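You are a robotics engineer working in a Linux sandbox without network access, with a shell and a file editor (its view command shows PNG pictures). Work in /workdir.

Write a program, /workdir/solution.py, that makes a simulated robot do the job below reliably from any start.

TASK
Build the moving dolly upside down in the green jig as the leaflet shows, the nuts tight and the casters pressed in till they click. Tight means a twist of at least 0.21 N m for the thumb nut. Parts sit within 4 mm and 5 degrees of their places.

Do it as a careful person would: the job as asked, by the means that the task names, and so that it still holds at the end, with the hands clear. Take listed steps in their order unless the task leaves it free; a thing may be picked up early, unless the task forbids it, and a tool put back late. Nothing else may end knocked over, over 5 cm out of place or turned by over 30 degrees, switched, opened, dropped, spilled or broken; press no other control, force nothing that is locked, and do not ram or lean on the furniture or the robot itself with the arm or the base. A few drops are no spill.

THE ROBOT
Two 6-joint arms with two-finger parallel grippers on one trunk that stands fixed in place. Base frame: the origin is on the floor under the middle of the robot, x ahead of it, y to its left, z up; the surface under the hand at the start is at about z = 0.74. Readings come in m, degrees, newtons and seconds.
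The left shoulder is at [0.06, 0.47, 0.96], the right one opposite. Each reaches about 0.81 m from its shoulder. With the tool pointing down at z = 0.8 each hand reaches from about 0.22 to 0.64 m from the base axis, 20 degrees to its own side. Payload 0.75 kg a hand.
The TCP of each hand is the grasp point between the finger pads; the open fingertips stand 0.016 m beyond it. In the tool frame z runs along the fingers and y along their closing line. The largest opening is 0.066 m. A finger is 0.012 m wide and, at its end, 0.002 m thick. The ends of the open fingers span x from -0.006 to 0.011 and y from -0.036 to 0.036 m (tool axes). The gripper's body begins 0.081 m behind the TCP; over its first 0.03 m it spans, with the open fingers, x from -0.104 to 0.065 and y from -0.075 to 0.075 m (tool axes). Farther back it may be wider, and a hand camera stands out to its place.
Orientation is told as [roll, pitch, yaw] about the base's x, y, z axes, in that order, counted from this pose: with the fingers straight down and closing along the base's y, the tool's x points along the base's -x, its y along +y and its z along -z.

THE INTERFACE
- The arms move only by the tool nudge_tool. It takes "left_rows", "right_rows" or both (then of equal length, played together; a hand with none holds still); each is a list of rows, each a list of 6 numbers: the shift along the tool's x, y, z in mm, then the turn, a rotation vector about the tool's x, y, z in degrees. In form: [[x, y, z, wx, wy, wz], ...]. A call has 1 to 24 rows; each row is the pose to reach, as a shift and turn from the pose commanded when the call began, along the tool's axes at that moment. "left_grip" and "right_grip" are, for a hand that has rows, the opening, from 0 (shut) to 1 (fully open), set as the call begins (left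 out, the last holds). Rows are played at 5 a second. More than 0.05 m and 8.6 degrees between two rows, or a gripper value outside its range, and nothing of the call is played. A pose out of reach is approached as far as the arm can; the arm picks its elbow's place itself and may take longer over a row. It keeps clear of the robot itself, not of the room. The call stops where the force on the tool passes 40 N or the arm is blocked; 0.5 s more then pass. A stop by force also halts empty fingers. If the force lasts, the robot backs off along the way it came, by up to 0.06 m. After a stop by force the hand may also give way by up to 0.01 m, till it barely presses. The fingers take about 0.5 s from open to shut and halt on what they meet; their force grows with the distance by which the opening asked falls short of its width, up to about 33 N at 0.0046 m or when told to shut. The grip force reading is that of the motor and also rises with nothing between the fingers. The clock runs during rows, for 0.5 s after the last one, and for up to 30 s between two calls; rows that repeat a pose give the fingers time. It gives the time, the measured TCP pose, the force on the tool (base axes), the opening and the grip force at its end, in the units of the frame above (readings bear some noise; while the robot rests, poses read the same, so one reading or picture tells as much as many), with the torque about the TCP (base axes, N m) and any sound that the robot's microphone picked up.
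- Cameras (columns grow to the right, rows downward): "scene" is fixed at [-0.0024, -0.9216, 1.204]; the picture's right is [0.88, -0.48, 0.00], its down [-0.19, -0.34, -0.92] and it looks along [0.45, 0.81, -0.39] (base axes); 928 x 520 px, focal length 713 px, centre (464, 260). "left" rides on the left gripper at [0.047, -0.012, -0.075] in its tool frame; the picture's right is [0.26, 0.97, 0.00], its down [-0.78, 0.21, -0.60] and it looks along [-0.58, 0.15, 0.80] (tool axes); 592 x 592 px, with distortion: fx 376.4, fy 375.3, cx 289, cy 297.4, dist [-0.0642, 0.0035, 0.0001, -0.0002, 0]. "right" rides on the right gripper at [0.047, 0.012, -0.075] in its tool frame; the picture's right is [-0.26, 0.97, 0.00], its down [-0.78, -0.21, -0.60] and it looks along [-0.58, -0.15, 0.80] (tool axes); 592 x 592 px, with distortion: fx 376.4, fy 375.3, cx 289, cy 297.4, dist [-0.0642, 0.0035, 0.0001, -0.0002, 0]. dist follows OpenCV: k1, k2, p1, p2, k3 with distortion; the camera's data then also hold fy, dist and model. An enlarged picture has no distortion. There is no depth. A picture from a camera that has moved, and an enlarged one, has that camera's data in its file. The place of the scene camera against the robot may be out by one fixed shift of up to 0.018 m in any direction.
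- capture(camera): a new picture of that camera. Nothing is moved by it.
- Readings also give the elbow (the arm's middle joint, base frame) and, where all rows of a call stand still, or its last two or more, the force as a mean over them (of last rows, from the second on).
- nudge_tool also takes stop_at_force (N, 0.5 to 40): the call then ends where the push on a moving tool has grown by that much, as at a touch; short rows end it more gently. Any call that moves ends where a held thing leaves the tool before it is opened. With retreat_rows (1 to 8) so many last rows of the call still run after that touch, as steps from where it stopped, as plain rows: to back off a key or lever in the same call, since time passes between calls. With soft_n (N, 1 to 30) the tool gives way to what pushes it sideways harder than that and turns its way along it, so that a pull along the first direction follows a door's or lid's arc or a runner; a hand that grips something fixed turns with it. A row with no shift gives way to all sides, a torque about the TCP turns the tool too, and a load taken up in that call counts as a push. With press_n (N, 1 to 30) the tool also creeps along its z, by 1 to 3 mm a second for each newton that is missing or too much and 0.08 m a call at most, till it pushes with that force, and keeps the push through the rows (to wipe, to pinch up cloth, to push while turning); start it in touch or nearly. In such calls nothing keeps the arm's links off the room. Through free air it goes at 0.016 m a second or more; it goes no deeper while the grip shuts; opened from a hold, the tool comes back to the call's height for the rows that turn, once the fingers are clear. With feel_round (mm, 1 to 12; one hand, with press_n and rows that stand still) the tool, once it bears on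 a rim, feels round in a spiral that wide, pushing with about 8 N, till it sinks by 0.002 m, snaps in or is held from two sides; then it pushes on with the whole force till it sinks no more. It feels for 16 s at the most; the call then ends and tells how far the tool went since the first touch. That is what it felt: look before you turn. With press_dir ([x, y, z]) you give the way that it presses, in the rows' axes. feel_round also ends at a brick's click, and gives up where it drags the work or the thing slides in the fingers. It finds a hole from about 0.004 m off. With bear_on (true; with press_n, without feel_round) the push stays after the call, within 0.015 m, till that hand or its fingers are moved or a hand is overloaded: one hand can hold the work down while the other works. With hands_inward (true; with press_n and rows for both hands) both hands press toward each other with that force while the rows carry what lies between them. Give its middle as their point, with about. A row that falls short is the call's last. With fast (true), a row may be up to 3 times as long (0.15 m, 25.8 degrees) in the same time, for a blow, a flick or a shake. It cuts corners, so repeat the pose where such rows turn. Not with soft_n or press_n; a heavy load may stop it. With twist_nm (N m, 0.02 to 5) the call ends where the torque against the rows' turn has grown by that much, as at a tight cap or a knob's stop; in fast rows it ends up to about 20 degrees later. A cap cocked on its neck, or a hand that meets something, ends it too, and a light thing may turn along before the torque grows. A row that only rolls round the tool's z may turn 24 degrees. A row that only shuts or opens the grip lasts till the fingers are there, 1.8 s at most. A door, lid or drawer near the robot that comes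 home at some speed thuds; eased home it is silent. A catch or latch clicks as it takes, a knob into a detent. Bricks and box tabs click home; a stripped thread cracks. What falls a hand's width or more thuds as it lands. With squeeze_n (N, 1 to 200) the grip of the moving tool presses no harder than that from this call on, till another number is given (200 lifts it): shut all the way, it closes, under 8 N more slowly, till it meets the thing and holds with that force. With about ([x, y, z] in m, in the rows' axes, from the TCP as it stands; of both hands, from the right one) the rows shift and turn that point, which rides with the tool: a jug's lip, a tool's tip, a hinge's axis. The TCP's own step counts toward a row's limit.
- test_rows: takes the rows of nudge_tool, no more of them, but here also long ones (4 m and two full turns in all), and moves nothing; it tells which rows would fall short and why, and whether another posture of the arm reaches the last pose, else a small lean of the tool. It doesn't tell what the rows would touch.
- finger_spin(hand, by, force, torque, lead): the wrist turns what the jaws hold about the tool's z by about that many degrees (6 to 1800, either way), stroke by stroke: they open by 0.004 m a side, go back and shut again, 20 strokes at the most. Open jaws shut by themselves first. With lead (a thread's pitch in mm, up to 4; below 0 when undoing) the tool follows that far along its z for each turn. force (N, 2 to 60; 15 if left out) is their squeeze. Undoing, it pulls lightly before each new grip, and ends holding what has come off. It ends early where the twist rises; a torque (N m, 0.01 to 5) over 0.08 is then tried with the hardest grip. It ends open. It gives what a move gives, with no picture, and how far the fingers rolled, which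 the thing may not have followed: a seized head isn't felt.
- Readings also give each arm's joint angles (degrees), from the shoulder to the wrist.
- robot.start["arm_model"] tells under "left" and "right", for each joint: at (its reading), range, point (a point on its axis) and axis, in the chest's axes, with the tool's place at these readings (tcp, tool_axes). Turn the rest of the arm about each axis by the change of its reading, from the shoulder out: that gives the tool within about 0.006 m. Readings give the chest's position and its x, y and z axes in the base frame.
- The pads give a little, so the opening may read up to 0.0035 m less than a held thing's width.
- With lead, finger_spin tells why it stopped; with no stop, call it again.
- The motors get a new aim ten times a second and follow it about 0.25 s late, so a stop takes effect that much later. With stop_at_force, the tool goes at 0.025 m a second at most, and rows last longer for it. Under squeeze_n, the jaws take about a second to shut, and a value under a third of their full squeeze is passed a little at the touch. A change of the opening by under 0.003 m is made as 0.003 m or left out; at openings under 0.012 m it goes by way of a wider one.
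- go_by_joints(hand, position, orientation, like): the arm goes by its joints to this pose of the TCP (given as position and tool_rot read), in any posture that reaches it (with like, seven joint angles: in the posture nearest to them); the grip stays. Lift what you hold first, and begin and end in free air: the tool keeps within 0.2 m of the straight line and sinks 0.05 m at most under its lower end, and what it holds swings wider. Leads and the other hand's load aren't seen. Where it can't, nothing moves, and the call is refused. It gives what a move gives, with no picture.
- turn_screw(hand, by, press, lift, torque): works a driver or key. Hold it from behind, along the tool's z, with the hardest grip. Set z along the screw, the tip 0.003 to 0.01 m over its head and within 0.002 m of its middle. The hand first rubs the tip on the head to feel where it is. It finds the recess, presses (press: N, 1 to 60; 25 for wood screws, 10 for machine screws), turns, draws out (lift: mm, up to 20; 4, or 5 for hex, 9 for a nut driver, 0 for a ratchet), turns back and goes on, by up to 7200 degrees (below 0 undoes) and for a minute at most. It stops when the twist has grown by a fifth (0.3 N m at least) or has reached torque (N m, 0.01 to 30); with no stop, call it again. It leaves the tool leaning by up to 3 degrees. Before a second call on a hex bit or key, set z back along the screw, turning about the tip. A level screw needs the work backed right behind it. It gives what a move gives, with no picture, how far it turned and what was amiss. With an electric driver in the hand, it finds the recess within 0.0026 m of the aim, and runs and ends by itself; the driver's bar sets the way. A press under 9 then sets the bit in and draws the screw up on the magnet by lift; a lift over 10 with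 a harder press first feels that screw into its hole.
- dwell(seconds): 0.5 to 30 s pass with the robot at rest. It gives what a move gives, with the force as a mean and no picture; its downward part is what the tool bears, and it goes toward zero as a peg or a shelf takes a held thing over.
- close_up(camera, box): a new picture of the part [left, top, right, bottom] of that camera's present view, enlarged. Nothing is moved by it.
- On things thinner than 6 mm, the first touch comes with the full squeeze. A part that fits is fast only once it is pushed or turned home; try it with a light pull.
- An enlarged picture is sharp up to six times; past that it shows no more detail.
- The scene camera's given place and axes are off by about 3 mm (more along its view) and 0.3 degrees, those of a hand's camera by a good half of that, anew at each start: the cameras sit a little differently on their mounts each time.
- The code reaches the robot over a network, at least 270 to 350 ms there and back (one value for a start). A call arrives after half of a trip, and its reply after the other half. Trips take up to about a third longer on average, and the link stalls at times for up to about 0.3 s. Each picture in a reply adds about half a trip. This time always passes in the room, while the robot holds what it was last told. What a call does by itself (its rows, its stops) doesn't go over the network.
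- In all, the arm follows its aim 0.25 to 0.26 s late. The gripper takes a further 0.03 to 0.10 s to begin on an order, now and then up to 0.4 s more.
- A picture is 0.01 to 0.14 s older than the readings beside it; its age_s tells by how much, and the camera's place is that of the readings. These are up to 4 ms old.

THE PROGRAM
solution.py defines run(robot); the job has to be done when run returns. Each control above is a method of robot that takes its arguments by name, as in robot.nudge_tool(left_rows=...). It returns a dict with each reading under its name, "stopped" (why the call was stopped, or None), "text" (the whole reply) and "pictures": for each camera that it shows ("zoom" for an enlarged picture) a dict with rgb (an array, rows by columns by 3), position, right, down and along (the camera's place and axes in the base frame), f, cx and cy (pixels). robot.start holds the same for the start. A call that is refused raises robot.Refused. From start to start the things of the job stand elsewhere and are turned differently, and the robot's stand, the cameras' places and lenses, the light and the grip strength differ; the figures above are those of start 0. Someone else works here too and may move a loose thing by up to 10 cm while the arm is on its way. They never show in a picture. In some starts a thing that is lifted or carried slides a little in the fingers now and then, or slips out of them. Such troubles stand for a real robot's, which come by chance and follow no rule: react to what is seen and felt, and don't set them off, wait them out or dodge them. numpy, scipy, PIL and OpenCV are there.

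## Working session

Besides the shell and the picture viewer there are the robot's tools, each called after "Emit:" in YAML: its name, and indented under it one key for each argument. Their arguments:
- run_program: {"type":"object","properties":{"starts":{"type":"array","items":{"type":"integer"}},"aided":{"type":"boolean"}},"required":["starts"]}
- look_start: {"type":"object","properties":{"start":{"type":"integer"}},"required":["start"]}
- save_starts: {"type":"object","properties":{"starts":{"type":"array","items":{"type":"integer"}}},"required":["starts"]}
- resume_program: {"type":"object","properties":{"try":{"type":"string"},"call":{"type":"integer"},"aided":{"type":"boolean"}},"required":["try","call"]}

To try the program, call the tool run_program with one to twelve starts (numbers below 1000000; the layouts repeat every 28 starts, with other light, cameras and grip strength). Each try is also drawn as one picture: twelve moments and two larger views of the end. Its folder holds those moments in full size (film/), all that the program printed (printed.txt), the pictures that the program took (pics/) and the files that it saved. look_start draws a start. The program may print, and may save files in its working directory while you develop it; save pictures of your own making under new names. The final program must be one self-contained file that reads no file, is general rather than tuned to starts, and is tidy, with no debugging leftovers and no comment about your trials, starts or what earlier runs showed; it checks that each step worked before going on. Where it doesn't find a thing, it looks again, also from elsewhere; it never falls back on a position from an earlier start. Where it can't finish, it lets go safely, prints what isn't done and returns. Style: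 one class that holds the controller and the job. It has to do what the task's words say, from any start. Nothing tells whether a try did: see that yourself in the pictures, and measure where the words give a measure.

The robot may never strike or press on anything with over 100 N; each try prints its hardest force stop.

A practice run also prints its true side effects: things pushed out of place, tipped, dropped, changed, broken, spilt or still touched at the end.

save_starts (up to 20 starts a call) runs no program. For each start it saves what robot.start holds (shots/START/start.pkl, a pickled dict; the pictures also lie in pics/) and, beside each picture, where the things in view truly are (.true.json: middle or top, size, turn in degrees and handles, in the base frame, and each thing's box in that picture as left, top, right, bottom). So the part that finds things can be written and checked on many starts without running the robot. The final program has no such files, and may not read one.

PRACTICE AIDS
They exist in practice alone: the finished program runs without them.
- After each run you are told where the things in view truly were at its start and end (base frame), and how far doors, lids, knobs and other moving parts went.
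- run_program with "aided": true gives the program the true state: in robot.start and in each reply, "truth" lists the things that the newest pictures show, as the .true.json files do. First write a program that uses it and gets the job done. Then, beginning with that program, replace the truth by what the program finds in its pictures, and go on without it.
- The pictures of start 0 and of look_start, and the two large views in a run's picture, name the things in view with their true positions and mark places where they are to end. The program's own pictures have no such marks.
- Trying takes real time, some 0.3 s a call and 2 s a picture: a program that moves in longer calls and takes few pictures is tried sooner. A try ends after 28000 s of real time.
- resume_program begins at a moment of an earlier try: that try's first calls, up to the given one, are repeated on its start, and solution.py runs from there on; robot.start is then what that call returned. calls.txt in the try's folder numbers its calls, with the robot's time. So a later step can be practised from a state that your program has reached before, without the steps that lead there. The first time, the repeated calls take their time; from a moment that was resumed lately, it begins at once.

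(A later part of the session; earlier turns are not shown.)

```bash
cd /workdir; cat dev/src/d_arm.py
```

```text
# ---------------------------------------------------------------- arms

UPPER_ARM, FOREARM, HAND = np.hypot(60, 300), 300.0, 199.7
CRANK = np.arctan2(60, 300)
TOOL_AXES = np.array([[0.0, 0, 1], [0, 1, 0], [-1, 0, 0]])
LOWEST = rad([-120, -80, 14, -130, 14, -166])
HIGHEST = rad([120, 68.5, 160, 130, 119, 166])
FRICTION = rad([0.27, 0.75, 0.48, 0.12, 0.1, 0.33])
STIFFNESS = 1000 * np.array([170, 170, 170, 22, 22, 22])


def forward(joints, longer=(0, 0)):
    """The tool's pose from the shoulder."""
    q = np.moveaxis(joints, -1, 0)
    out = (UPPER_ARM + longer[0]) * np.sin(q[1] + CRANK) + (FOREARM + longer[1]) * np.sin(q[1] + q[2])
    up = (UPPER_ARM + longer[0]) * np.cos(q[1] + CRANK) + (FOREARM + longer[1]) * np.cos(q[1] + q[2])
    axes = about(Z, q[0]) @ about(Y, q[1] + q[2] - np.pi / 2) @ about(X, q[3]) @ about(Y, q[4])
    axes = axes @ about(X, q[5]) @ TOOL_AXES
    return pose(np.stack([out * np.cos(q[0]), out * np.sin(q[0]), up], -1) + HAND * axes[..., 2], axes)


def backward(frame, longer=(0, 0)):
    """The joints for a pose from the shoulder, with the elbow up and the wrist bent forward."""
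    wrist = frame[..., :3, 3] - HAND * frame[..., :3, 2]
    upper, fore = UPPER_ARM + longer[0], FOREARM + longer[1]
    span = np.clip(norm(wrist, axis=-1), 20, upper + fore - 0.01)
    bearing = np.arctan2(wrist[..., 1], wrist[..., 0])
    slant = np.arctan2(norm(wrist[..., :2], axis=-1), wrist[..., 2])
    shoulder = slant - np.arccos((upper ** 2 + span ** 2 - fore ** 2) / (2 * upper * span)) - CRANK
    forearm = slant + np.arccos((fore ** 2 + span ** 2 - upper ** 2) / (2 * fore * span))
    rest = about(Y, np.pi / 2 - forearm) @ about(Z, -bearing) @ frame[..., :3, :3] @ TOOL_AXES.T
    return np.stack([bearing, shoulder, forearm - shoulder, np.arctan2(rest[..., 1, 0], -rest[..., 2, 0]),
                     np.arccos(np.clip(rest[..., 0, 0], -1, 1)),
                     np.arctan2(rest[..., 0, 1], rest[..., 0, 2])], -1)


def levers(joints):
    """How strongly the arm's weight pulls on each joint, from -1 to 1."""
    q = np.moveaxis(joints, -1, 0)
    level, slope = np.sin(q[1] + q[2]), -np.cos(q[1] + q[2])
    roll = -level * np.sin(q[3]) * np.sin(q[4])
    pitch = level * np.cos(q[3]) * np.cos(q[4]) - slope * np.sin(q[4])
    return np.stack([0 * level, (np.sin(q[1] + CRANK) + level) / 2, level, roll, pitch, 0 * level], -1)


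def sag(joints):
    return levers(joints) * rad([0, 1.3, 0.6, 0.55, 0.45, 0])


def strain(joints):
    """A cost for postures near the ends of the arm's reach; infinite beyond them."""
    margin = np.minimum(joints - LOWEST, HIGHEST - joints)
    cost = (np.maximum(0, 1 - margin / rad([10, 5, 42, 30, 12, 15])) ** 2 * [1, 1, 12, 2, 2, 1]).sum(-1)
    return np.where((margin > 0).all(-1), cost, np.inf)


# An arm's errors: place and turn of its shoulder, joint offsets, bending under its own weight,
# link lengths, and place and turn of its camera.
ERROR_SPREAD = np.r_[200, 200, 40, rad([0.4, 0.4, 20]), rad([0.01, 1, 1, 3, 3, 3]),
                     rad([0.01, 0.5, 0.5, 0.3, 0.3, 0.01]), 1, 1, 0.6, 0.6, 0.6, rad([0.2, 0.2, 0.2])]


def shoulder_frame(arm, errors):
    return moved(pose(arm.shoulder), errors[:6])


def camera_frame(arm, joints, errors=None):
    errors = arm.errors if errors is None else errors
    true = joints + errors[6:12] + errors[12:18] * levers(joints)
    return shoulder_frame(arm, errors) @ forward(true, errors[18:20]) @ moved(inverse(arm.fingers), errors[20:])


def tool_frame(arm, joints):
    """Where the fingers truly are when the joints read so."""
    return camera_frame(arm, joints) @ arm.fingers


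def joints_for(arm, frame):
    """What the joints read when the fingers truly are at this pose."""
    errors = arm.errors
    flange = inverse(shoulder_frame(arm, errors)) @ frame @ inverse(moved(inverse(arm.fingers), errors[20:]) @ arm.fingers)
    joints = backward(flange, errors[18:20]) - errors[6:12]
    return joints - errors[12:18] * levers(joints)


def pushing(arm, joints, force, point):
    """How far the joints must aim beyond a posture for a point on the tool to push with a force."""
    local = spot(inverse(tool_frame(arm, joints)), point)
    return force @ slopes(lambda q: spot(tool_frame(arm, q), local), joints, [1e-5] * 6) / STIFFNESS


def adjust(arm):
    """Fits the arm's errors to all its sightings of things whose place is known."""
    joints = np.array([s.joints for s in arm.sightings])
    relative = np.array([s.relative for s in arm.sightings])
    wanted = np.array([s.frame for s in arm.sightings])
    scales = np.array([s.scale for s in arm.sightings])

    def misses(errors):
        return (scales @ step_to(camera_frame(arm, joints, errors) @ relative, wanted)[..., None]).ravel()

    for _ in range(5):
        miss, rates = misses(arm.errors), slopes(misses, arm.errors, 1e-4 * ERROR_SPREAD)
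        weight = np.repeat(1 / (1 + (miss.reshape(-1, 6) ** 2).sum(1) / 30), 6)
        weight = np.maximum(weight, 1.0 if _ < 2 else 0.0)
        matrix = rates.T @ (rates * weight[:, None]) + np.diag(ERROR_SPREAD ** -2)
        arm.errors = arm.errors - np.linalg.solve(matrix, rates.T @ (weight * miss) + arm.errors / ERROR_SPREAD ** 2)
    arm.doubt = inverse(matrix)
    return np.sqrt((misses(arm.errors).reshape(-1, 6) ** 2).mean(1))


# ---------------------------------------------------------------- room

GAPS = (0, 1, 2, 4, 6, 9, 14, 20)


def relief(things):
    """The height of the things over each square millimetre of the table, widened by each gap."""
    height = np.zeros(CELLS, np.float32)
    for thing in things:
        for body in thing.form.bodies:
            corners = carry(thing.frame, body.corners)[:, :2] - CORNER
            low = np.clip(np.floor(corners.min(0)), 0, CELLS).astype(int)
            high = np.clip(np.ceil(corners.max(0)) + 1, 0, CELLS).astype(int)
            x, y = np.arange(low[0], high[0])[:, None] + CORNER[0], np.arange(low[1], high[1]) + CORNER[1]
            top = np.full((len(x), len(y)), np.inf, np.float32)
            bottom = -top
            for a, b, c, d in body.planes @ inverse(thing.frame):
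                level = -(a * x + b * y + d - 0.2) / (c if abs(c) > 1e-4 else 1e-4)
                top, bottom = (np.minimum(top, level), bottom) if c > -1e-4 else (top, np.maximum(bottom, level))
            patch = height[low[0]:high[0], low[1]:high[1]]
            patch[:] = np.maximum(patch, np.where(top >= bottom, top, 0))
    layers = [height.astype(np.float16)]
    for widen in np.diff(GAPS):
        height = cv2.dilate(height, cv2.getStructuringElement(cv2.MORPH_ELLIPSE, (2 * widen + 1,) * 2))
        layers.append(height.astype(np.float16))
    return np.stack(layers, -1)


def clearance(room, points):
    """About how far each point is from the relief, up to the widest gap; below zero inside it."""
    cell = np.clip(np.rint(points[..., :2] - CORNER), 0, np.array(CELLS) - 1).astype(int)
    over = points[..., 2:].astype(np.float32) - room[cell[..., 0], cell[..., 1]]
    gaps = np.float32(np.r_[0, GAPS[:-1]])
    distance = np.minimum(np.hypot(gaps, np.maximum(over, 0)).min(-1), GAPS[-1])
    return np.where(over[..., 0] < 0, over[..., 0], distance)


def hand_shape():
    """Points on the shut gripper, the way each moves as it opens, and the extra room each needs."""
    points, ways = [], []
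    for side in (-1, 1):
        blade = finger_blade(side, 0).edges
        fine, coarse = wire(blade, 4), wire(blade, 11)
        points += [fine[fine[:, 2] > -4], coarse[coarse[:, 2] <= -4], wire(finger_root(side, 0).edges, 24)]
        ways += [np.tile(side * Y / 2, (sum(map(len, points[-3:])), 1))]
    for body in (block(64, 152, -112, -81), block(26, 44, -96, -63, (58, 0)), block(84, 66, -165, -108, (-72, 0)),
                 block(56, 56, -235, -112)):
        points.append(np.r_[wire(body.edges, 26), skin(body, 34)[0]])
        ways.append(0 * points[-1])
    points = np.vstack(points)
    return points, np.vstack(ways), np.clip(-points[:, 2] / 20, 0, 4)


HAND_POINTS, HAND_WAYS, HAND_SPARE = hand_shape()


def hand_gap(room, tools, openings):
    """The least clearance of the gripper at each of some poses."""
    openings, gaps = np.broadcast_to(openings, len(tools)), [[]]
    for first in range(0, len(tools), 400):
        points = HAND_POINTS + HAND_WAYS * openings[first:first + 400, None, None]
        gaps.append((clearance(room, carry(tools[first:first + 400], points)) - HAND_SPARE).min(1))
    return np.concatenate(gaps)


def resting_height(room, form, frame):
    """The level on which a shape would rest if it were lowered, or None if it would not lie steady."""
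    points = carry(frame, np.r_[form.points, form.hull])
    cell = np.clip(np.rint(points[:, :2] - CORNER), 0, np.array(CELLS) - 1).astype(int)
    under, around = room[cell[:, 0], cell[:, 1], 0], room[cell[:, 0], cell[:, 1], 5]
    level = float(around.max())
    local = (points - points.mean(0)) @ frame[:3, :3] if form.size > 100 else points - points.mean(0)
    borne = local[under > level - 0.7, :2] / np.abs(local[:, :2]).max(0)
    steady = all((borne * sign > 0.45).all(1).any() for sign in ([1, 1], [1, -1], [-1, 1], [-1, -1]))
    return level if steady and (form.size > 100 or under.min() > level - 0.7) else None


def rests_of(kind):
    """The poses in which a kind can lie at the table's origin."""
    yaws = about(Z, rad(np.arange(0, 360, 15)))
    if kind == "caster":
        return np.concatenate([pose(lift * Z - yaws @ rest @ AXLE, yaws @ rest) for rest, lift in CASTER_RESTS])
    if kind == "nut":
        return np.r_[pose(NUT * Z, yaws), pose(13.85 * Z, yaws @ about(X, np.pi / 2))]
    return pose(-FORMS[kind].corners[:, 2].min() * Z, about(Z, rad([0, 90, 0, 90, 30, 60, 120, 150])))


# ---------------------------------------------------------------- grips

TIP = np.array([3.0, 0, 16])
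DOWN = np.diag([-1.0, 1, -1])


def grip_set(rows):
    """Grips from rows of (fingertips' middle, tool axes, width, cost, purpose) in a thing's own frame.

    A grip's purpose is to "fit" the thing, only to "turn" it over, or only to "shift" it as it lies.
    """
    tips, axes, widths, costs, purposes = (np.array(column) for column in zip(*rows))
    return SimpleNamespace(poses=pose(tips, axes) @ pose(-TIP), widths=1.0 * widths, costs=costs, purposes=purposes)


def leaning(lean, roll=0):
    return about(X, rad(roll)) @ about(Y, rad(lean)) @ DOWN


def bar_grips(widths, top, offsets):
    """Across a bar, which has these widths at the three heights of the fingertips."""
    return grip_set([([x, 0, z], leaning(lean, roll), width, (x / 25) ** 2 + (lean / 45) ** 2 + (roll / 7) ** 2 + (z - 7) ** 2 / 12, "fit")
                     for x in offsets for z, width in zip((7, 11, 14), widths) for lean in range(-50, 51, 10)
                     for roll in (-12, -6, 0, 6, 12) if z + width / 2 * np.sin(rad(abs(roll))) < top - 4])


def rim_tip(lean, depth):
    """Where the fingertips are when they reach some depth past the middle of a disc."""
    return [-2 * np.cos(rad(lean)), 0, 0] + leaning(lean)[:, 2] * depth


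def washer_grips():
    """By the rim: past it on a peg, or with the very tips where it lies flat."""
    rows = [(rim_tip(lean, 3), leaning(lean), 26, (lean / 25) ** 2, "fit") for lean in range(-50, 51, 5)]
    for lean in range(-30, 31, 10):
        along = leaning(lean)[:, 0]
        rows.append((4.8 * np.sign(along[2]) * along, leaning(lean), 26, 6 + (lean / 12) ** 2, "fit"))
    return grip_set(rows)


def nut_grips():
    """By the rim, from above or, to turn it over, from below."""
    rows = [(about(Z, rad(yaw)) @ rim_tip(lean, depth), about(Z, rad(yaw)) @ leaning(lean, roll), 27.7,
             (lean / 25) ** 2 + (roll / 7) ** 2 + (yaw / 9) ** 2 + (3 - depth) / 2, "fit")
            for lean in (-55, -48, -40, -30, -20, -10, 0, 10, 20, 30, 40, 48, 55)
            for depth in (3, 0) for yaw in (0, -12, 12) for roll in (0, -12, 12)]
    flipped = np.array([1, -1, -1])
    return grip_set(rows + [(rim_tip(lean, 0) * flipped, leaning(lean) * flipped[:, None], 27.7, 1, "turn")
                            for lean in (-70, -60, -50, -40, -30, 0, 30, 40, 50, 60, 70)])


def caster_grips():
    """By the faces of the fork, by its edges, by the stem, or by the tread of the wheel."""
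    rows = []
    for flip, flare in ((1, 0.36), (-1, 0.21)):
        flipped = np.array([flip, flip, 1])
        rows += [([4, 0, 17], leaning(lean) * flipped, 27, (lean / 30) ** 2 + 2 * (lean == 0) + (flip < 0), "fit" if abs(lean) < 35 else "turn")
                 for lean in range(-60, 61, 10)]
        for side in (-1, 1):
            lying = np.array([Z, side * X, side * Y]).T
            for lean in (-45, -30, -15, 0, 15, 30, 38, 45, 52):
                axes = leaning(lean)
                tip = [15.8, 0, 8.8] + 14 * axes[:, 2] + (4.8 + 14 * flare) * axes[:, 0] if lean > 10 else [6 - lean / 12, 0, -2]
                rows.append(([1.3, 0, 0] + lying @ tip, about(Y, rad(5.2)) @ lying @ axes * flipped, 35, (lean / 60) ** 2, "turn"))
            for lean, along in ((-40, 9), (-18, 9.5), (3 if flip < 0 else -5, 11)):
                for axes in (lying @ leaning(lean, roll) for roll in (-46, -33, -18, 0, 18, 33, 46)):
                    rows.append((4 * unit(axes[:, 2] * [1, 1, 0]) - along * Z, axes * flipped, 9.2, 2, "turn"))
            rows += [(AXLE - 4 * side * Y, about(Y, rad(22 + yaw)) @ lying @ leaning(lean) * flipped, 50, 2 + (lean / 50) ** 2, "shift")
                     for yaw in (-44, -22, 0, 22, 44) for lean in (-45, -30, 0, 30, 45) if yaw + lean > -40 and (yaw < 40 or lean > -10)]
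    return grip_set(rows)


GRIPS = {"slat": bar_grips((40, 40, 40), BAR, (-80, -60, -40, -20, 0, 20, 40, 60, 80)),
         "rail": bar_grips((56, 56, 52), BAR, (-50, -30, -15, 0, 15, 30, 50)),
         "board": bar_grips((50, 50), BOARD, (-50, -30, -15, 0, 15, 30, 50)),
         "washer": washer_grips(), "nut": nut_grips(), "caster": caster_grips()}
SYMMETRY = {kind: pose(np.zeros(3), about(Z, np.arange(count) * 2 * np.pi / count))
            for kind, count in (("slat", 2), ("rail", 2), ("board", 2), ("washer", 24), ("nut", 10), ("caster", 1))}


def slips(form):
    """Ways in which a shape may have swung or slid between the pads, in the tool frame."""
    pad, angles = TIP - 4 * Z, np.array([6] if form.size > 100 else [8, 16, 30, 45, 60])
    return np.r_[pose(pad, about(Y, rad(np.r_[angles, -angles]))) @ pose(-pad), pose([7 * X, -7 * X, 6 * Z, -6 * Z])]


def efforts(arm, room, frames, poses, widths, axial=False, lenient=False):
    """For each frame of a thing and each grip, how awkward it is for an arm; infinite if impossible.

    The hand must also be able to rise from there and, if axial, to draw back along its fingers.
    """
    tools = frames[:, None] @ poses
    slant = np.degrees(np.arccos(np.clip(-tools[..., 2, 2], -1, 1)))
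    wrist = spot(tools, (-HAND - 60) * Z) - arm.shoulder - arm.errors[:3]
    likely = (slant < 68 + 10 * lenient) & (np.abs(tools[..., 2, 1]) < 0.75 + 0.1 * lenient)
    likely &= (wrist[..., 0] > 150) | (wrist[..., 2] > 0) | lenient
    cost, limit = np.where(likely, np.maximum(slant - 50, 0) / 5, np.inf), 14 + 16 * lenient
    exits = [] if lenient else [shifted(tools, 45 * Z)] + [tools @ pose(-70 * Z)] * axial
    for weight, there in zip((1, 0.2, 0.2), [tools] + exits):
        if (cost < limit).any():
            cost[cost < limit] += weight * strain(joints_for(arm, there[cost < limit]))
    likely = cost < limit
    gaps = hand_gap(room, tools[likely], np.broadcast_to(np.minimum(widths + 7, 66), cost.shape)[likely])
    cost[likely] += np.where(gaps > 0.5 - 2.5 * lenient, np.maximum(5 - gaps, 0) ** 2 / 3, np.inf)
    return np.where(likely, cost, np.inf)



# ---------------------------------------------------------------- finding guides by touch

def feet_of(kind):
    """The points with which a kind meets its guides."""
    return np.outer([-1, 1], 100 * X) if FORMS[kind].size > 100 else FORMS[kind].corners[:, 2].min() * Z[None]


class Search:
    """A cloud of guesses (x, y, yaw) at where some guides truly are, from where they were seen."""

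    def __init__(self, kind, dice):
        self.ends, self.lengthwise = feet_of(kind)[:, 0], kind in ("rail", "slat")
        spread = (1.6, 0.8, 0.3) if self.lengthwise else (1.1, 1.1, 0.3) if kind in ("board", "caster") else (0.8, 0.8, 0)
        cloud = dice.standard_normal((600, 3)) * np.exp(0.35 * dice.standard_normal((600, 1))) * spread
        self.cloud = np.clip(np.r_[cloud, -cloud], -4.5, 4.5) * [1, 1, rad(1) * self.ends.any()]
        self.weights = np.ones(len(self.cloud))

    def places(self, shifts):
        return shifts[..., None, :2] + shifts[..., None, 2:] * np.outer(self.ends, [0, 1])

    def chances(self, places):
        """For each guess and each foot set down this far from its seen place, the chance that it goes in."""
        miss = places[..., None, :, :] - self.places(self.cloud)
        if self.lengthwise:
            miss[..., 0] = np.maximum(miss[..., 0] * np.sign(self.ends), 0)
        return 0.5 + 0.5 * np.tanh((1.4 - norm(miss, axis=-1)) / 0.5)

    def aim(self):
        """The shift that most likely gets all feet in."""
        shifts = np.r_[np.zeros((1, 3)), self.cloud[:400] * [0.9, 0.9, 0.6]]
        return shifts[(self.chances(self.places(shifts)).prod(-1) @ self.weights).argmax()]

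    def failed(self, feet):
        """Learns from a try; of two feet, a much lower one has probably gone in."""
        chances, high, low = self.chances(feet[:, :2]), feet[:, 2].argmax(), feet[:, 2].argmin()
        if feet[high, 2] > feet[low, 2] + 2:
            self.weights *= (1.1 - chances[:, high]) * (0.3 + chances[:, low])
        else:
            self.weights *= (1.15 - chances.prod(1)) * (2 - chances).prod(1)
        self.weights /= self.weights.max()
```

```bash
cd /workdir; sed -n 1,380p dev/src/e_class.py
```

```text
COUNTS = {"board": 2, "rack": 1, "rail": 2, "slat": 1, "holder": 1, "caster": 4, "nut": 4, "washer": 4}
PITCH, NOSE, SEATED = 1.25, 5.2, JIG_TOP + BAR + BOARD + 2 + NUT
DROP = 8.0
TOURS = {"right": ((150, 0), (-120, -120), (-110, -340), (50, -380), (220, -400), (220, -250), (60, -230)),
         "left": ((-130, 100), (-90, 250), (110, 250), (110, 430), (-90, 430))}


def among(thing, things):
    return any(thing is other for other in things)


class Trouble(Exception):
    """A step did not go as planned."""


class Stuck(Trouble):
    """No arm can get at a thing."""


class Lost(Trouble):
    """A thing is nowhere to be seen."""


class Builder:
    """Drives both arms and builds the dolly."""

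    def __init__(self, robot):
        self.robot = robot
        self.reading = robot.start
        self.dice = np.random.default_rng(0)
        self.things, self.rooms, self.waiting = [], [], ()
        self.arms = [self.new_arm("right", -1), self.new_arm("left", 1)]
        self.right, self.left = self.arms

    def note(self, *words):
        pass

    # ------------------------------------------------------------ readings and motion

    def new_arm(self, name, side):
        start = self.robot.start
        base = 1000 * (np.array(start["arm_model"][name]["point"][1]) + start["chest position"])
        arm = SimpleNamespace(name=name, side=side, base=base, shoulder=base - [450, 0, 740],
                              errors=np.zeros(len(ERROR_SPREAD)), doubt=np.diag(ERROR_SPREAD ** 2),
                              sightings=[], sent=None, way=np.zeros(6), trim=np.zeros(6), held=None, aim=None,
                              table=np.log([135, 115, 100]))
        arm.mount = inverse(pose(base) @ forward(self.joints(arm))) @ camera_reading(start["pictures"][name])
        arm.fingers = inverse(arm.mount)
        return arm

    def call(self, control, **arguments):
        try:
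            reply = getattr(self.robot, control)(**arguments)
        except self.robot.Refused as refusal:
            raise Trouble(f"{control} was refused: {refusal}") from refusal
        if "left_position" in reply:
            self.reading = reply
        return reply

    def joints(self, arm):
        """The arm's joints, from their own readings and from the finer reading of the tool."""
        coarse = rad(self.reading[arm.name + "_joint angles"])[[0, 1, 3, 4, 5, 6]]
        coarse[[0, 3, 5]] *= -arm.side
        axes = Rotation.from_euler("xyz", self.reading[arm.name + "_tool_rot"], degrees=True).as_matrix()
        tool = pose(1000 * np.array(self.reading[arm.name + "_position"]) - arm.base, axes * [-1, 1, -1])

        def miss(joints):
            return step_to(forward(joints), tool) / np.r_[[0.12] * 3, rad([0.04] * 3)]

        rates = slopes(miss, coarse, [1e-5] * 6)
        return coarse - np.linalg.solve(rates.T @ rates + np.eye(6) / rad(0.15) ** 2, rates.T @ miss(coarse))

    def tool(self, arm):
        return tool_frame(arm, self.joints(arm))

    def opening(self, arm):
        return 1000 * self.reading[arm.name + "_width"]

    def anchor(self, arm):
        """Tells the arm outright to stay where it is, so that its command is known again."""
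        joints = self.joints(arm)
        arm.sent = joints - sag(joints)
        frame, like = forward(arm.sent), np.degrees(arm.sent)
        like[[0, 3, 5]] *= -arm.side
        angles = Rotation.from_matrix(frame[:3, :3] * [-1, 1, -1]).as_euler("xyz", degrees=True)
        self.call("go_by_joints", hand=arm.name, position=((frame[:3, 3] + arm.base) / 1000).tolist(),
                  orientation=angles.tolist(), like=np.insert(like, 2, 0).tolist())

    def send(self, arm, commands, grip=None, **options):
        """Plays joint commands as rows. Returns the last reply."""
        if grip is not None:
            options[arm.name + "_grip"] = float(np.clip(grip / 66, 0, 1))
        rows = []
        for command in commands:
            last = rows[-1] if rows else arm.sent
            step = step_to(forward(command), forward(last))
            parts = int(max(norm(step[:3]) / 46, norm(step[3:]) / rad(24 if options.get("fast") else 8))) + 1
            rows += list(np.linspace(last, command, parts + 1)[1:])
        for first in range(0, len(rows), 24):
            batch = np.array(rows[first:first + 24])
            relative = inverse(forward(arm.sent)) @ forward(batch)
            options[arm.name + "_rows"] = np.c_[relative[:, :3, 3], np.degrees(turn_vector(relative[:, :3, :3]))].tolist()
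            reply = self.call("nudge_tool", **options)
            arm.sent = batch[-1]
            if reply["stopped"] or "out of reach" in reply["text"]:
                self.anchor(arm)
                if "twist_nm" in options:
                    break
                raise Trouble(f"the {arm.name} arm was stopped: {reply['stopped'] or 'out of reach'}")
        return reply

    def play(self, arm, path, grip=None, pause=0, rest=1, lead=0.8, **options):
        """Moves through postures, leading each joint by its sag and friction."""
        commands, extreme = [], self.joints(arm)
        for joints in path:
            change = joints - extreme
            onward = (change * arm.way > 0) | (np.abs(change) > rad(0.05))
            arm.way, extreme = np.where(onward, np.sign(change), arm.way), np.where(onward, joints, extreme)
            commands.append(joints - sag(joints) + lead * FRICTION * arm.way + arm.trim)
        commands, arm.aim = np.clip(commands, LOWEST, HIGHEST + rad(2)), path[-1]
        return self.send(arm, [arm.sent] * pause + list(commands) + [commands[-1]] * rest, grip, **options)

    def glide(self, arm, frame, stride=8.0, grip=None, **options):
        """Moves the tool along a straight line."""
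        start = self.tool(arm)
        step = step_to(frame, start)
        count = int(max(norm(step[:3]), 200 * norm(step[3:])) / stride) + 1
        frames = moved(start, np.arange(1, count + 1)[:, None] / count * step)
        return self.play(arm, joints_for(arm, frames), grip, **options)

    def ramp(self, arm, tool, pivot, opening, up=Z):
        """A way down to a pose on which the hand also swings a little about a point.

        The swing keeps all large joints sliding, so that their friction cannot deflect that point.
        Returns the postures as a function of heights and of a step to the side.
        """
        def frames(swings, heights, aside):
            return moved(moved(pose(pivot), aside), np.concatenate(np.broadcast_arrays(
                heights[:, None] * up, np.clip(heights, 0, 20)[:, None] * swings), -1)) @ pose(-pivot) @ tool

        swings = rad(0.22) * circle(1, 0, sides=12)
        start, end = (frames(swings, np.array([height]), np.zeros(6)) for height in (18.0, 0.0))
        change = np.abs(joints_for(arm, start) - joints_for(arm, end))[:, :3] / rad([0.9, 1.8, 1.8])
        cost = strain(joints_for(arm, start)) / 4 - 3 * np.minimum(change, 1.3).min(1) - np.minimum(hand_gap(self.room(), start, opening), 4)
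        return lambda heights, aside=np.zeros(6): joints_for(arm, frames(swings[cost.argmin()], np.array(heights, float), aside))

    def follow(self, arm, path, gain=0.8, **options):
        """Plays a path that ends in free air and learns how far the arm falls short."""
        self.play(arm, path, **options)
        self.note("follow", step_to(self.tool(arm), tool_frame(arm, path[-1])))
        arm.trim = arm.trim + gain * (path[-1] - self.joints(arm))

    def room(self, *without):
        """The relief of all that stands on the table."""
        things = [thing for thing in self.things if not among(thing, without + tuple(arm.held for arm in self.arms))]
        key = [(id(thing), thing.frame.tobytes()) for thing in things]
        self.rooms = [entry for entry in self.rooms if entry[0] != key][-1:] + [
            next((entry for entry in self.rooms if entry[0] == key), None) or (key, relief(things))]
        return self.rooms[-1][1]

    def gaps(self, arm, tools, opening):
        """The clearance of the hand, and of what it holds, at each pose."""
        room = self.room()
        gaps = hand_gap(room, tools, opening)
        if arm.held:
            gaps = np.minimum(gaps, clearance(room, carry(tools @ arm.inside, arm.held.form.hull)).min(1))
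        return gaps

    def go(self, arm, goal, grip=None):
        """Moves to a posture by a way that clears the room."""
        start, opening = self.joints(arm), max(grip or 0, self.opening(arm))
        count = int(np.abs(goal - start).max() / rad(2)) + 3
        line = tool_frame(arm, np.linspace(start, goal, count))
        points = HAND_POINTS + opening * HAND_WAYS
        if arm.held:
            points = np.r_[points, carry(arm.inside, arm.held.form.hull)]
        lowest = carry(line, points)[..., 2].min(1)
        inward = unit((arm.shoulder + arm.errors[:3] - line[:, :3, 3]) * [1, 1, 0])
        bulge = np.sin(np.linspace(0, np.pi, count))[:, None].clip(0) ** 0.5 * inward
        wanted = min(15, self.gaps(arm, line[[0, -1]], opening).min() - 1)
        best = -np.inf, None
        for floor, pull in ((0, 0), (45, 0), (75, 0), (75, 60), (105, 0), (105, 70), (145, 0), (145, 70), (145, 140), (210, 120)):
            high = shifted(line, np.maximum(floor - lowest, 0)[:, None] * Z + pull * bulge)
            way = np.r_[[start], np.clip(joints_for(arm, high), LOWEST, HIGHEST), [goal]]
            fine = self.paced(arm, way, 7)
            gaps = self.gaps(arm, tool_frame(arm, fine), opening)
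            spare = (gaps - np.minimum(15, wanted + 2 * np.minimum(np.arange(len(fine)), np.arange(len(fine))[::-1]))).min()
            if spare > best[0] + 1:
                best = spare, way, gaps.min()
            if spare >= 0:
                break
        if best[2] < min(wanted, 2):
            raise Trouble(f"the {arm.name} arm has no clear way")
        arm.trim = np.zeros(6)
        self.play(arm, self.paced(arm, best[1], 28 if arm.held else 38), grip)

    @staticmethod
    def paced(arm, way, stride):
        """Postures along a way, a row apart, starting and ending gently."""
        frames = tool_frame(arm, way)
        steps = step_to(frames[1:], frames[:-1])
        effort = np.maximum(norm(steps[:, :3], axis=1), 290 * norm(steps[:, 3:], axis=1))
        effort = np.maximum(effort, 200 * np.abs(np.diff(way, axis=0)).max(1)) + 1e-6
        done = np.r_[0, np.cumsum(effort)]
        speed = np.ones(int(done[-1] / stride) + 2)
        speed[[0, -1]] = 0.5
        marks = np.cumsum(speed) / speed.sum() * done[-1]
        return np.stack([np.interp(marks, done, column) for column in way.T], 1)

    # ------------------------------------------------------------ looking

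    def look(self, arm):
        picture = self.call("capture", camera=arm.name)["pictures"][arm.name]
        view = develop(picture)
        view.joints, view.opening, view.arm = self.joints(arm), self.opening(arm), arm.name
        self.mount_view(arm, view)
        colour = table_colour(view)
        view.table = arm.table = arm.table if colour is None else colour
        return view

    def mount_view(self, arm, view):
        """Gives a view its place and masks the fingers and the leaflet."""
        bodies = [part(side, view.opening) for part in (finger_blade, finger_root) for side in (-1, 1)]
        margin = 3 if arm.sightings else 14
        view.blind = view.outside | silhouette(seen_from(view, inverse(arm.fingers)), [b.corners for b in bodies], margin)
        view.frame = camera_frame(arm, view.joints)
        view.backdrop = silhouette(view, [carry(thing.frame, thing.form.corners) for thing in self.all("leaflet")], 0)

    def vantage(self, arm, target, distance, along=-Z, roll=None):
        """A posture, clear of everything, from which the camera shows the target between the fingertips and the top."""
        count, along = 2000, unit(np.asarray(along, float))
        sight = unit(along + 0.5 * self.dice.standard_normal((count, 3)) * self.dice.random((count, 1)))
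        farther = 1 + 0.6 * self.dice.random(count) ** 3
        axes = about(sight, self.dice.uniform(-np.pi, np.pi, count)) @ swing(unit(np.array([0, -0.33, 1])), sight)
        tools = pose(target - distance * farther[:, None] * sight, axes) @ arm.fingers
        joints = joints_for(arm, tools)
        cost = strain(joints) + 12 * (1 - sight @ along) + 5 * farther + 0.3 * np.abs(joints - self.joints(arm)).max(1)
        if roll is not None:
            cost += 2 * (joints[:, 5] - roll) ** 2
        for group in np.array_split(np.argsort(cost), 10):
            good = group[(self.gaps(arm, tools[group], 66) > 15) & (cost[group] < 40)]
            if len(good):
                return joints[good[0]]
        raise Trouble(f"the {arm.name} arm cannot get a view")

    def view_of(self, arm, target, distance, along=-Z, roll=None):
        self.go(arm, self.vantage(arm, np.asarray(target, float), distance, along, roll), None if arm.held else 66)
        return self.look(arm)

    def park(self, arm):
        rest = rad([10 * arm.side, -35, 125, 0, 85, 0])
        if np.abs(self.joints(arm) - rest).max() > rad(5):
            self.go(arm, rest)

    def use(self, arm):
        """Gets the other arm out of the way."""
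        self.park(self.left if arm is self.right else self.right)

    def sight_jig(self, arm, view):
        """Finds the jig in a view and corrects the arm's errors by it. Returns whether it did."""
        def apparent(errors):
            return step_to(view.frame @ inverse(camera_frame(arm, view.joints, errors)), np.eye(4))

        rates = slopes(apparent, arm.errors, 1e-4 * ERROR_SPREAD)
        spread = rates @ arm.doubt @ rates.T + loose(1.5, 1.5, 0.2, 0.2)
        frame = np.eye(4)
        if np.trace(spread[:3, :3]) > 30:
            frame = search(JIG, frame, [view], spread, colour_maps(JIG, [view]), rounds=14, count=240)
        found = fit(JIG, frame, [view], spread, prior=np.eye(4), reaches=(14, 9, 5, 3), slack=0)
        self.note("jig", found.quality, found.count, step_to(frame, np.eye(4)), step_to(found.frame, np.eye(4)))
        if found.quality < 0.45 or found.count < 150:
            return False
        noise = inverse(found.information / 3 + 1e-3 * inverse(spread)) + loose(0.3, 0.3, 0.05, 0.05)
        arm.sightings.append(SimpleNamespace(joints=view.joints, relative=inverse(view.frame) @ found.frame,
                                             frame=np.eye(4), scale=np.linalg.cholesky(inverse(noise)).T))
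        self.note("adjust", adjust(arm))
        return True

    def sight_fingers(self, arm, views):
        """Finds where the fingers are from the camera: they alone stay dark in all views."""
        blades = shape([finger_blade(side, views[0].opening) for side in (-1, 1)], 20)
        blades.edges = blades.edges[blades.edges[:, [2, 5]].max(1) > 0]
        view = seen_from(views[0], arm.mount)
        view.tone, view.blind = np.minimum(np.max([v.tone for v in views], 0), 175), view.outside
        found = fit(blades, np.eye(4), [view], loose(2, 2, 0.1, 0.1), reaches=(28, 16, 8, 4), slack=0)
        self.note("fingers", found.quality, found.frame)
        arm.fingers = inverse(arm.mount) @ found.frame
        adjust(arm)

    def calibrate(self, arm):
        """Looks at the jig from many postures to learn the arm's errors. Returns the views."""
        self.use(arm)
        views = []
        for x, y, distance, lean, roll in ((0, 20, 400, (0.3, 0), 0), (0, 0, 330, (0.1, 0.3), 50), (0, 40, 260, (0.5, 0.3), -60),
                                           (-30, 80, 240, (0.3, -0.3), -130), (0, 0, 300, (0, 0), 140), (40, 60, 220, (0.1, 0.5), 90),
                                           (-40, 60, 230, (0.7, 0.7), 0), (0, -60, 260, (-0.2, 0.6), -100)):
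            along = [lean[0], -arm.side * lean[1], -1]
            views.append(self.view_of(arm, [x, y * arm.side, 0], distance, along, rad(roll) * arm.side))
            self.sight_jig(arm, views[-1])
        if len(arm.sightings) < 5:
            raise Trouble(f"the {arm.name} camera does not find the jig")
        self.sight_fingers(arm, views)
        for view in views:
            self.mount_view(arm, view)
        return views

    # ------------------------------------------------------------ finding things

    def add(self, kind, frame, form=None, score=1.0):
        self.things.append(SimpleNamespace(kind=kind, form=form or FORMS[kind], frame=frame, home=None, score=score, setbacks=0))
        return self.things[-1]

    def all(self, kind):
        return [thing for thing in self.things if thing.kind == kind]

    def forget(self, thing):
        self.things = [other for other in self.things if other is not thing]

    def visible(self, *without):
        """The things that can hide others."""
        return [thing for thing in self.things if thing.kind in FORMS and thing.kind != "leaflet" and not among(thing, without)]

    def known(self, *without):
        return self.visible(*without) + self.all("leaflet")

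    def survey(self):
        """Finds everything on the table, but for washers, which other parts may hide."""
        self.take_stock(self.first_views())
        for kind in [kind for kind in GRIPS if kind != "washer"]:
            for thing in self.all(kind):
                if thing.score < 0.5:
                    with suppress(Lost):
                        self.relocate(thing)
            with suppress(Lost):
                while len(self.all(kind)) < COUNTS[kind]:
                    self.discover(kind)

    def first_views(self):
        """Calibrates both arms and looks over the table, keeping high above it."""
        unknown = self.add("unknown", np.eye(4), shape([block(720, 1200, 0, 75, (70, 0)), solid(
            [[x, y, z] for y in (-300, 300) for x, z in ((190, 0), (335, 290), (460, 290), (460, 0))])], 200))
        self.add("neighbour", np.eye(4), shape([block(800, 120, 0, 90, (70, 600)), block(800, 60, 0, 200, (70, 640))], 200))
        self.add("jig", np.eye(4)).home = np.eye(4)
        for arm in self.arms:
            self.anchor(arm)
        views = self.calibrate(self.right)
        self.add("pedestal", pose(self.right.shoulder + self.right.errors[:3]), shape([block(220, 2000, -300, -35)], 200))
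        views.append(self.view_of(self.right, [280, -40, 90], 400, [1, 0.2, -0.8]))
        views += self.tour(self.right, 320)
        between = pose(self.left.base - self.right.base)
        self.left.errors[:6] = step_to(shoulder_frame(self.right, self.right.errors) @ between, pose(self.left.shoulder))
        self.left.doubt[:6, :6] = loose(20, 15, 0.5, 2)
        views += self.calibrate(self.left)[:4] + self.tour(self.left, 340)
        self.forget(unknown)
        return views

    def take_stock(self, views):
        """Finds the leaflet, the table's edges, the fixtures and the parts in some views."""
        leaflet = find_leaflet(views)
        self.note("leaflet", leaflet.frame, leaflet.quality)
        self.add("leaflet", leaflet.frame)
        for view in views:
            self.mount_view(self.left if view.arm == "left" else self.right, view)
        self.table = table_top(views) & (self.room(*self.visible())[::PLAN_STEP, ::PLAN_STEP, 0] <= 0)
        self.area = cv2.dilate(np.uint8(self.table), np.ones((7, 7), np.uint8)) > 0
        for kind, count in COUNTS.items():
            for found in sightings(kind, views, self.area, (0,), self.known(), count)[:count]:
                if found.score > (SURE if kind in GRIPS else 0.25) and plausible(FORMS[kind], found.frame, self.known()):
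                    self.add(kind, found.frame, score=found.score)
                    self.note(kind, found.frame, found.score)
        for rack in self.all("rack"):
            rack.home = rack.frame
        for kind in GRIPS:
            while len(self.all(kind)) < COUNTS[kind]:
                found = self.seek(kind, views, self.area, self.known())
                if found.score < (SURE if kind == "washer" else 0.25):
                    break
                self.add(kind, found.frame, score=found.score)
                self.note(kind, found.frame, found.score)
```

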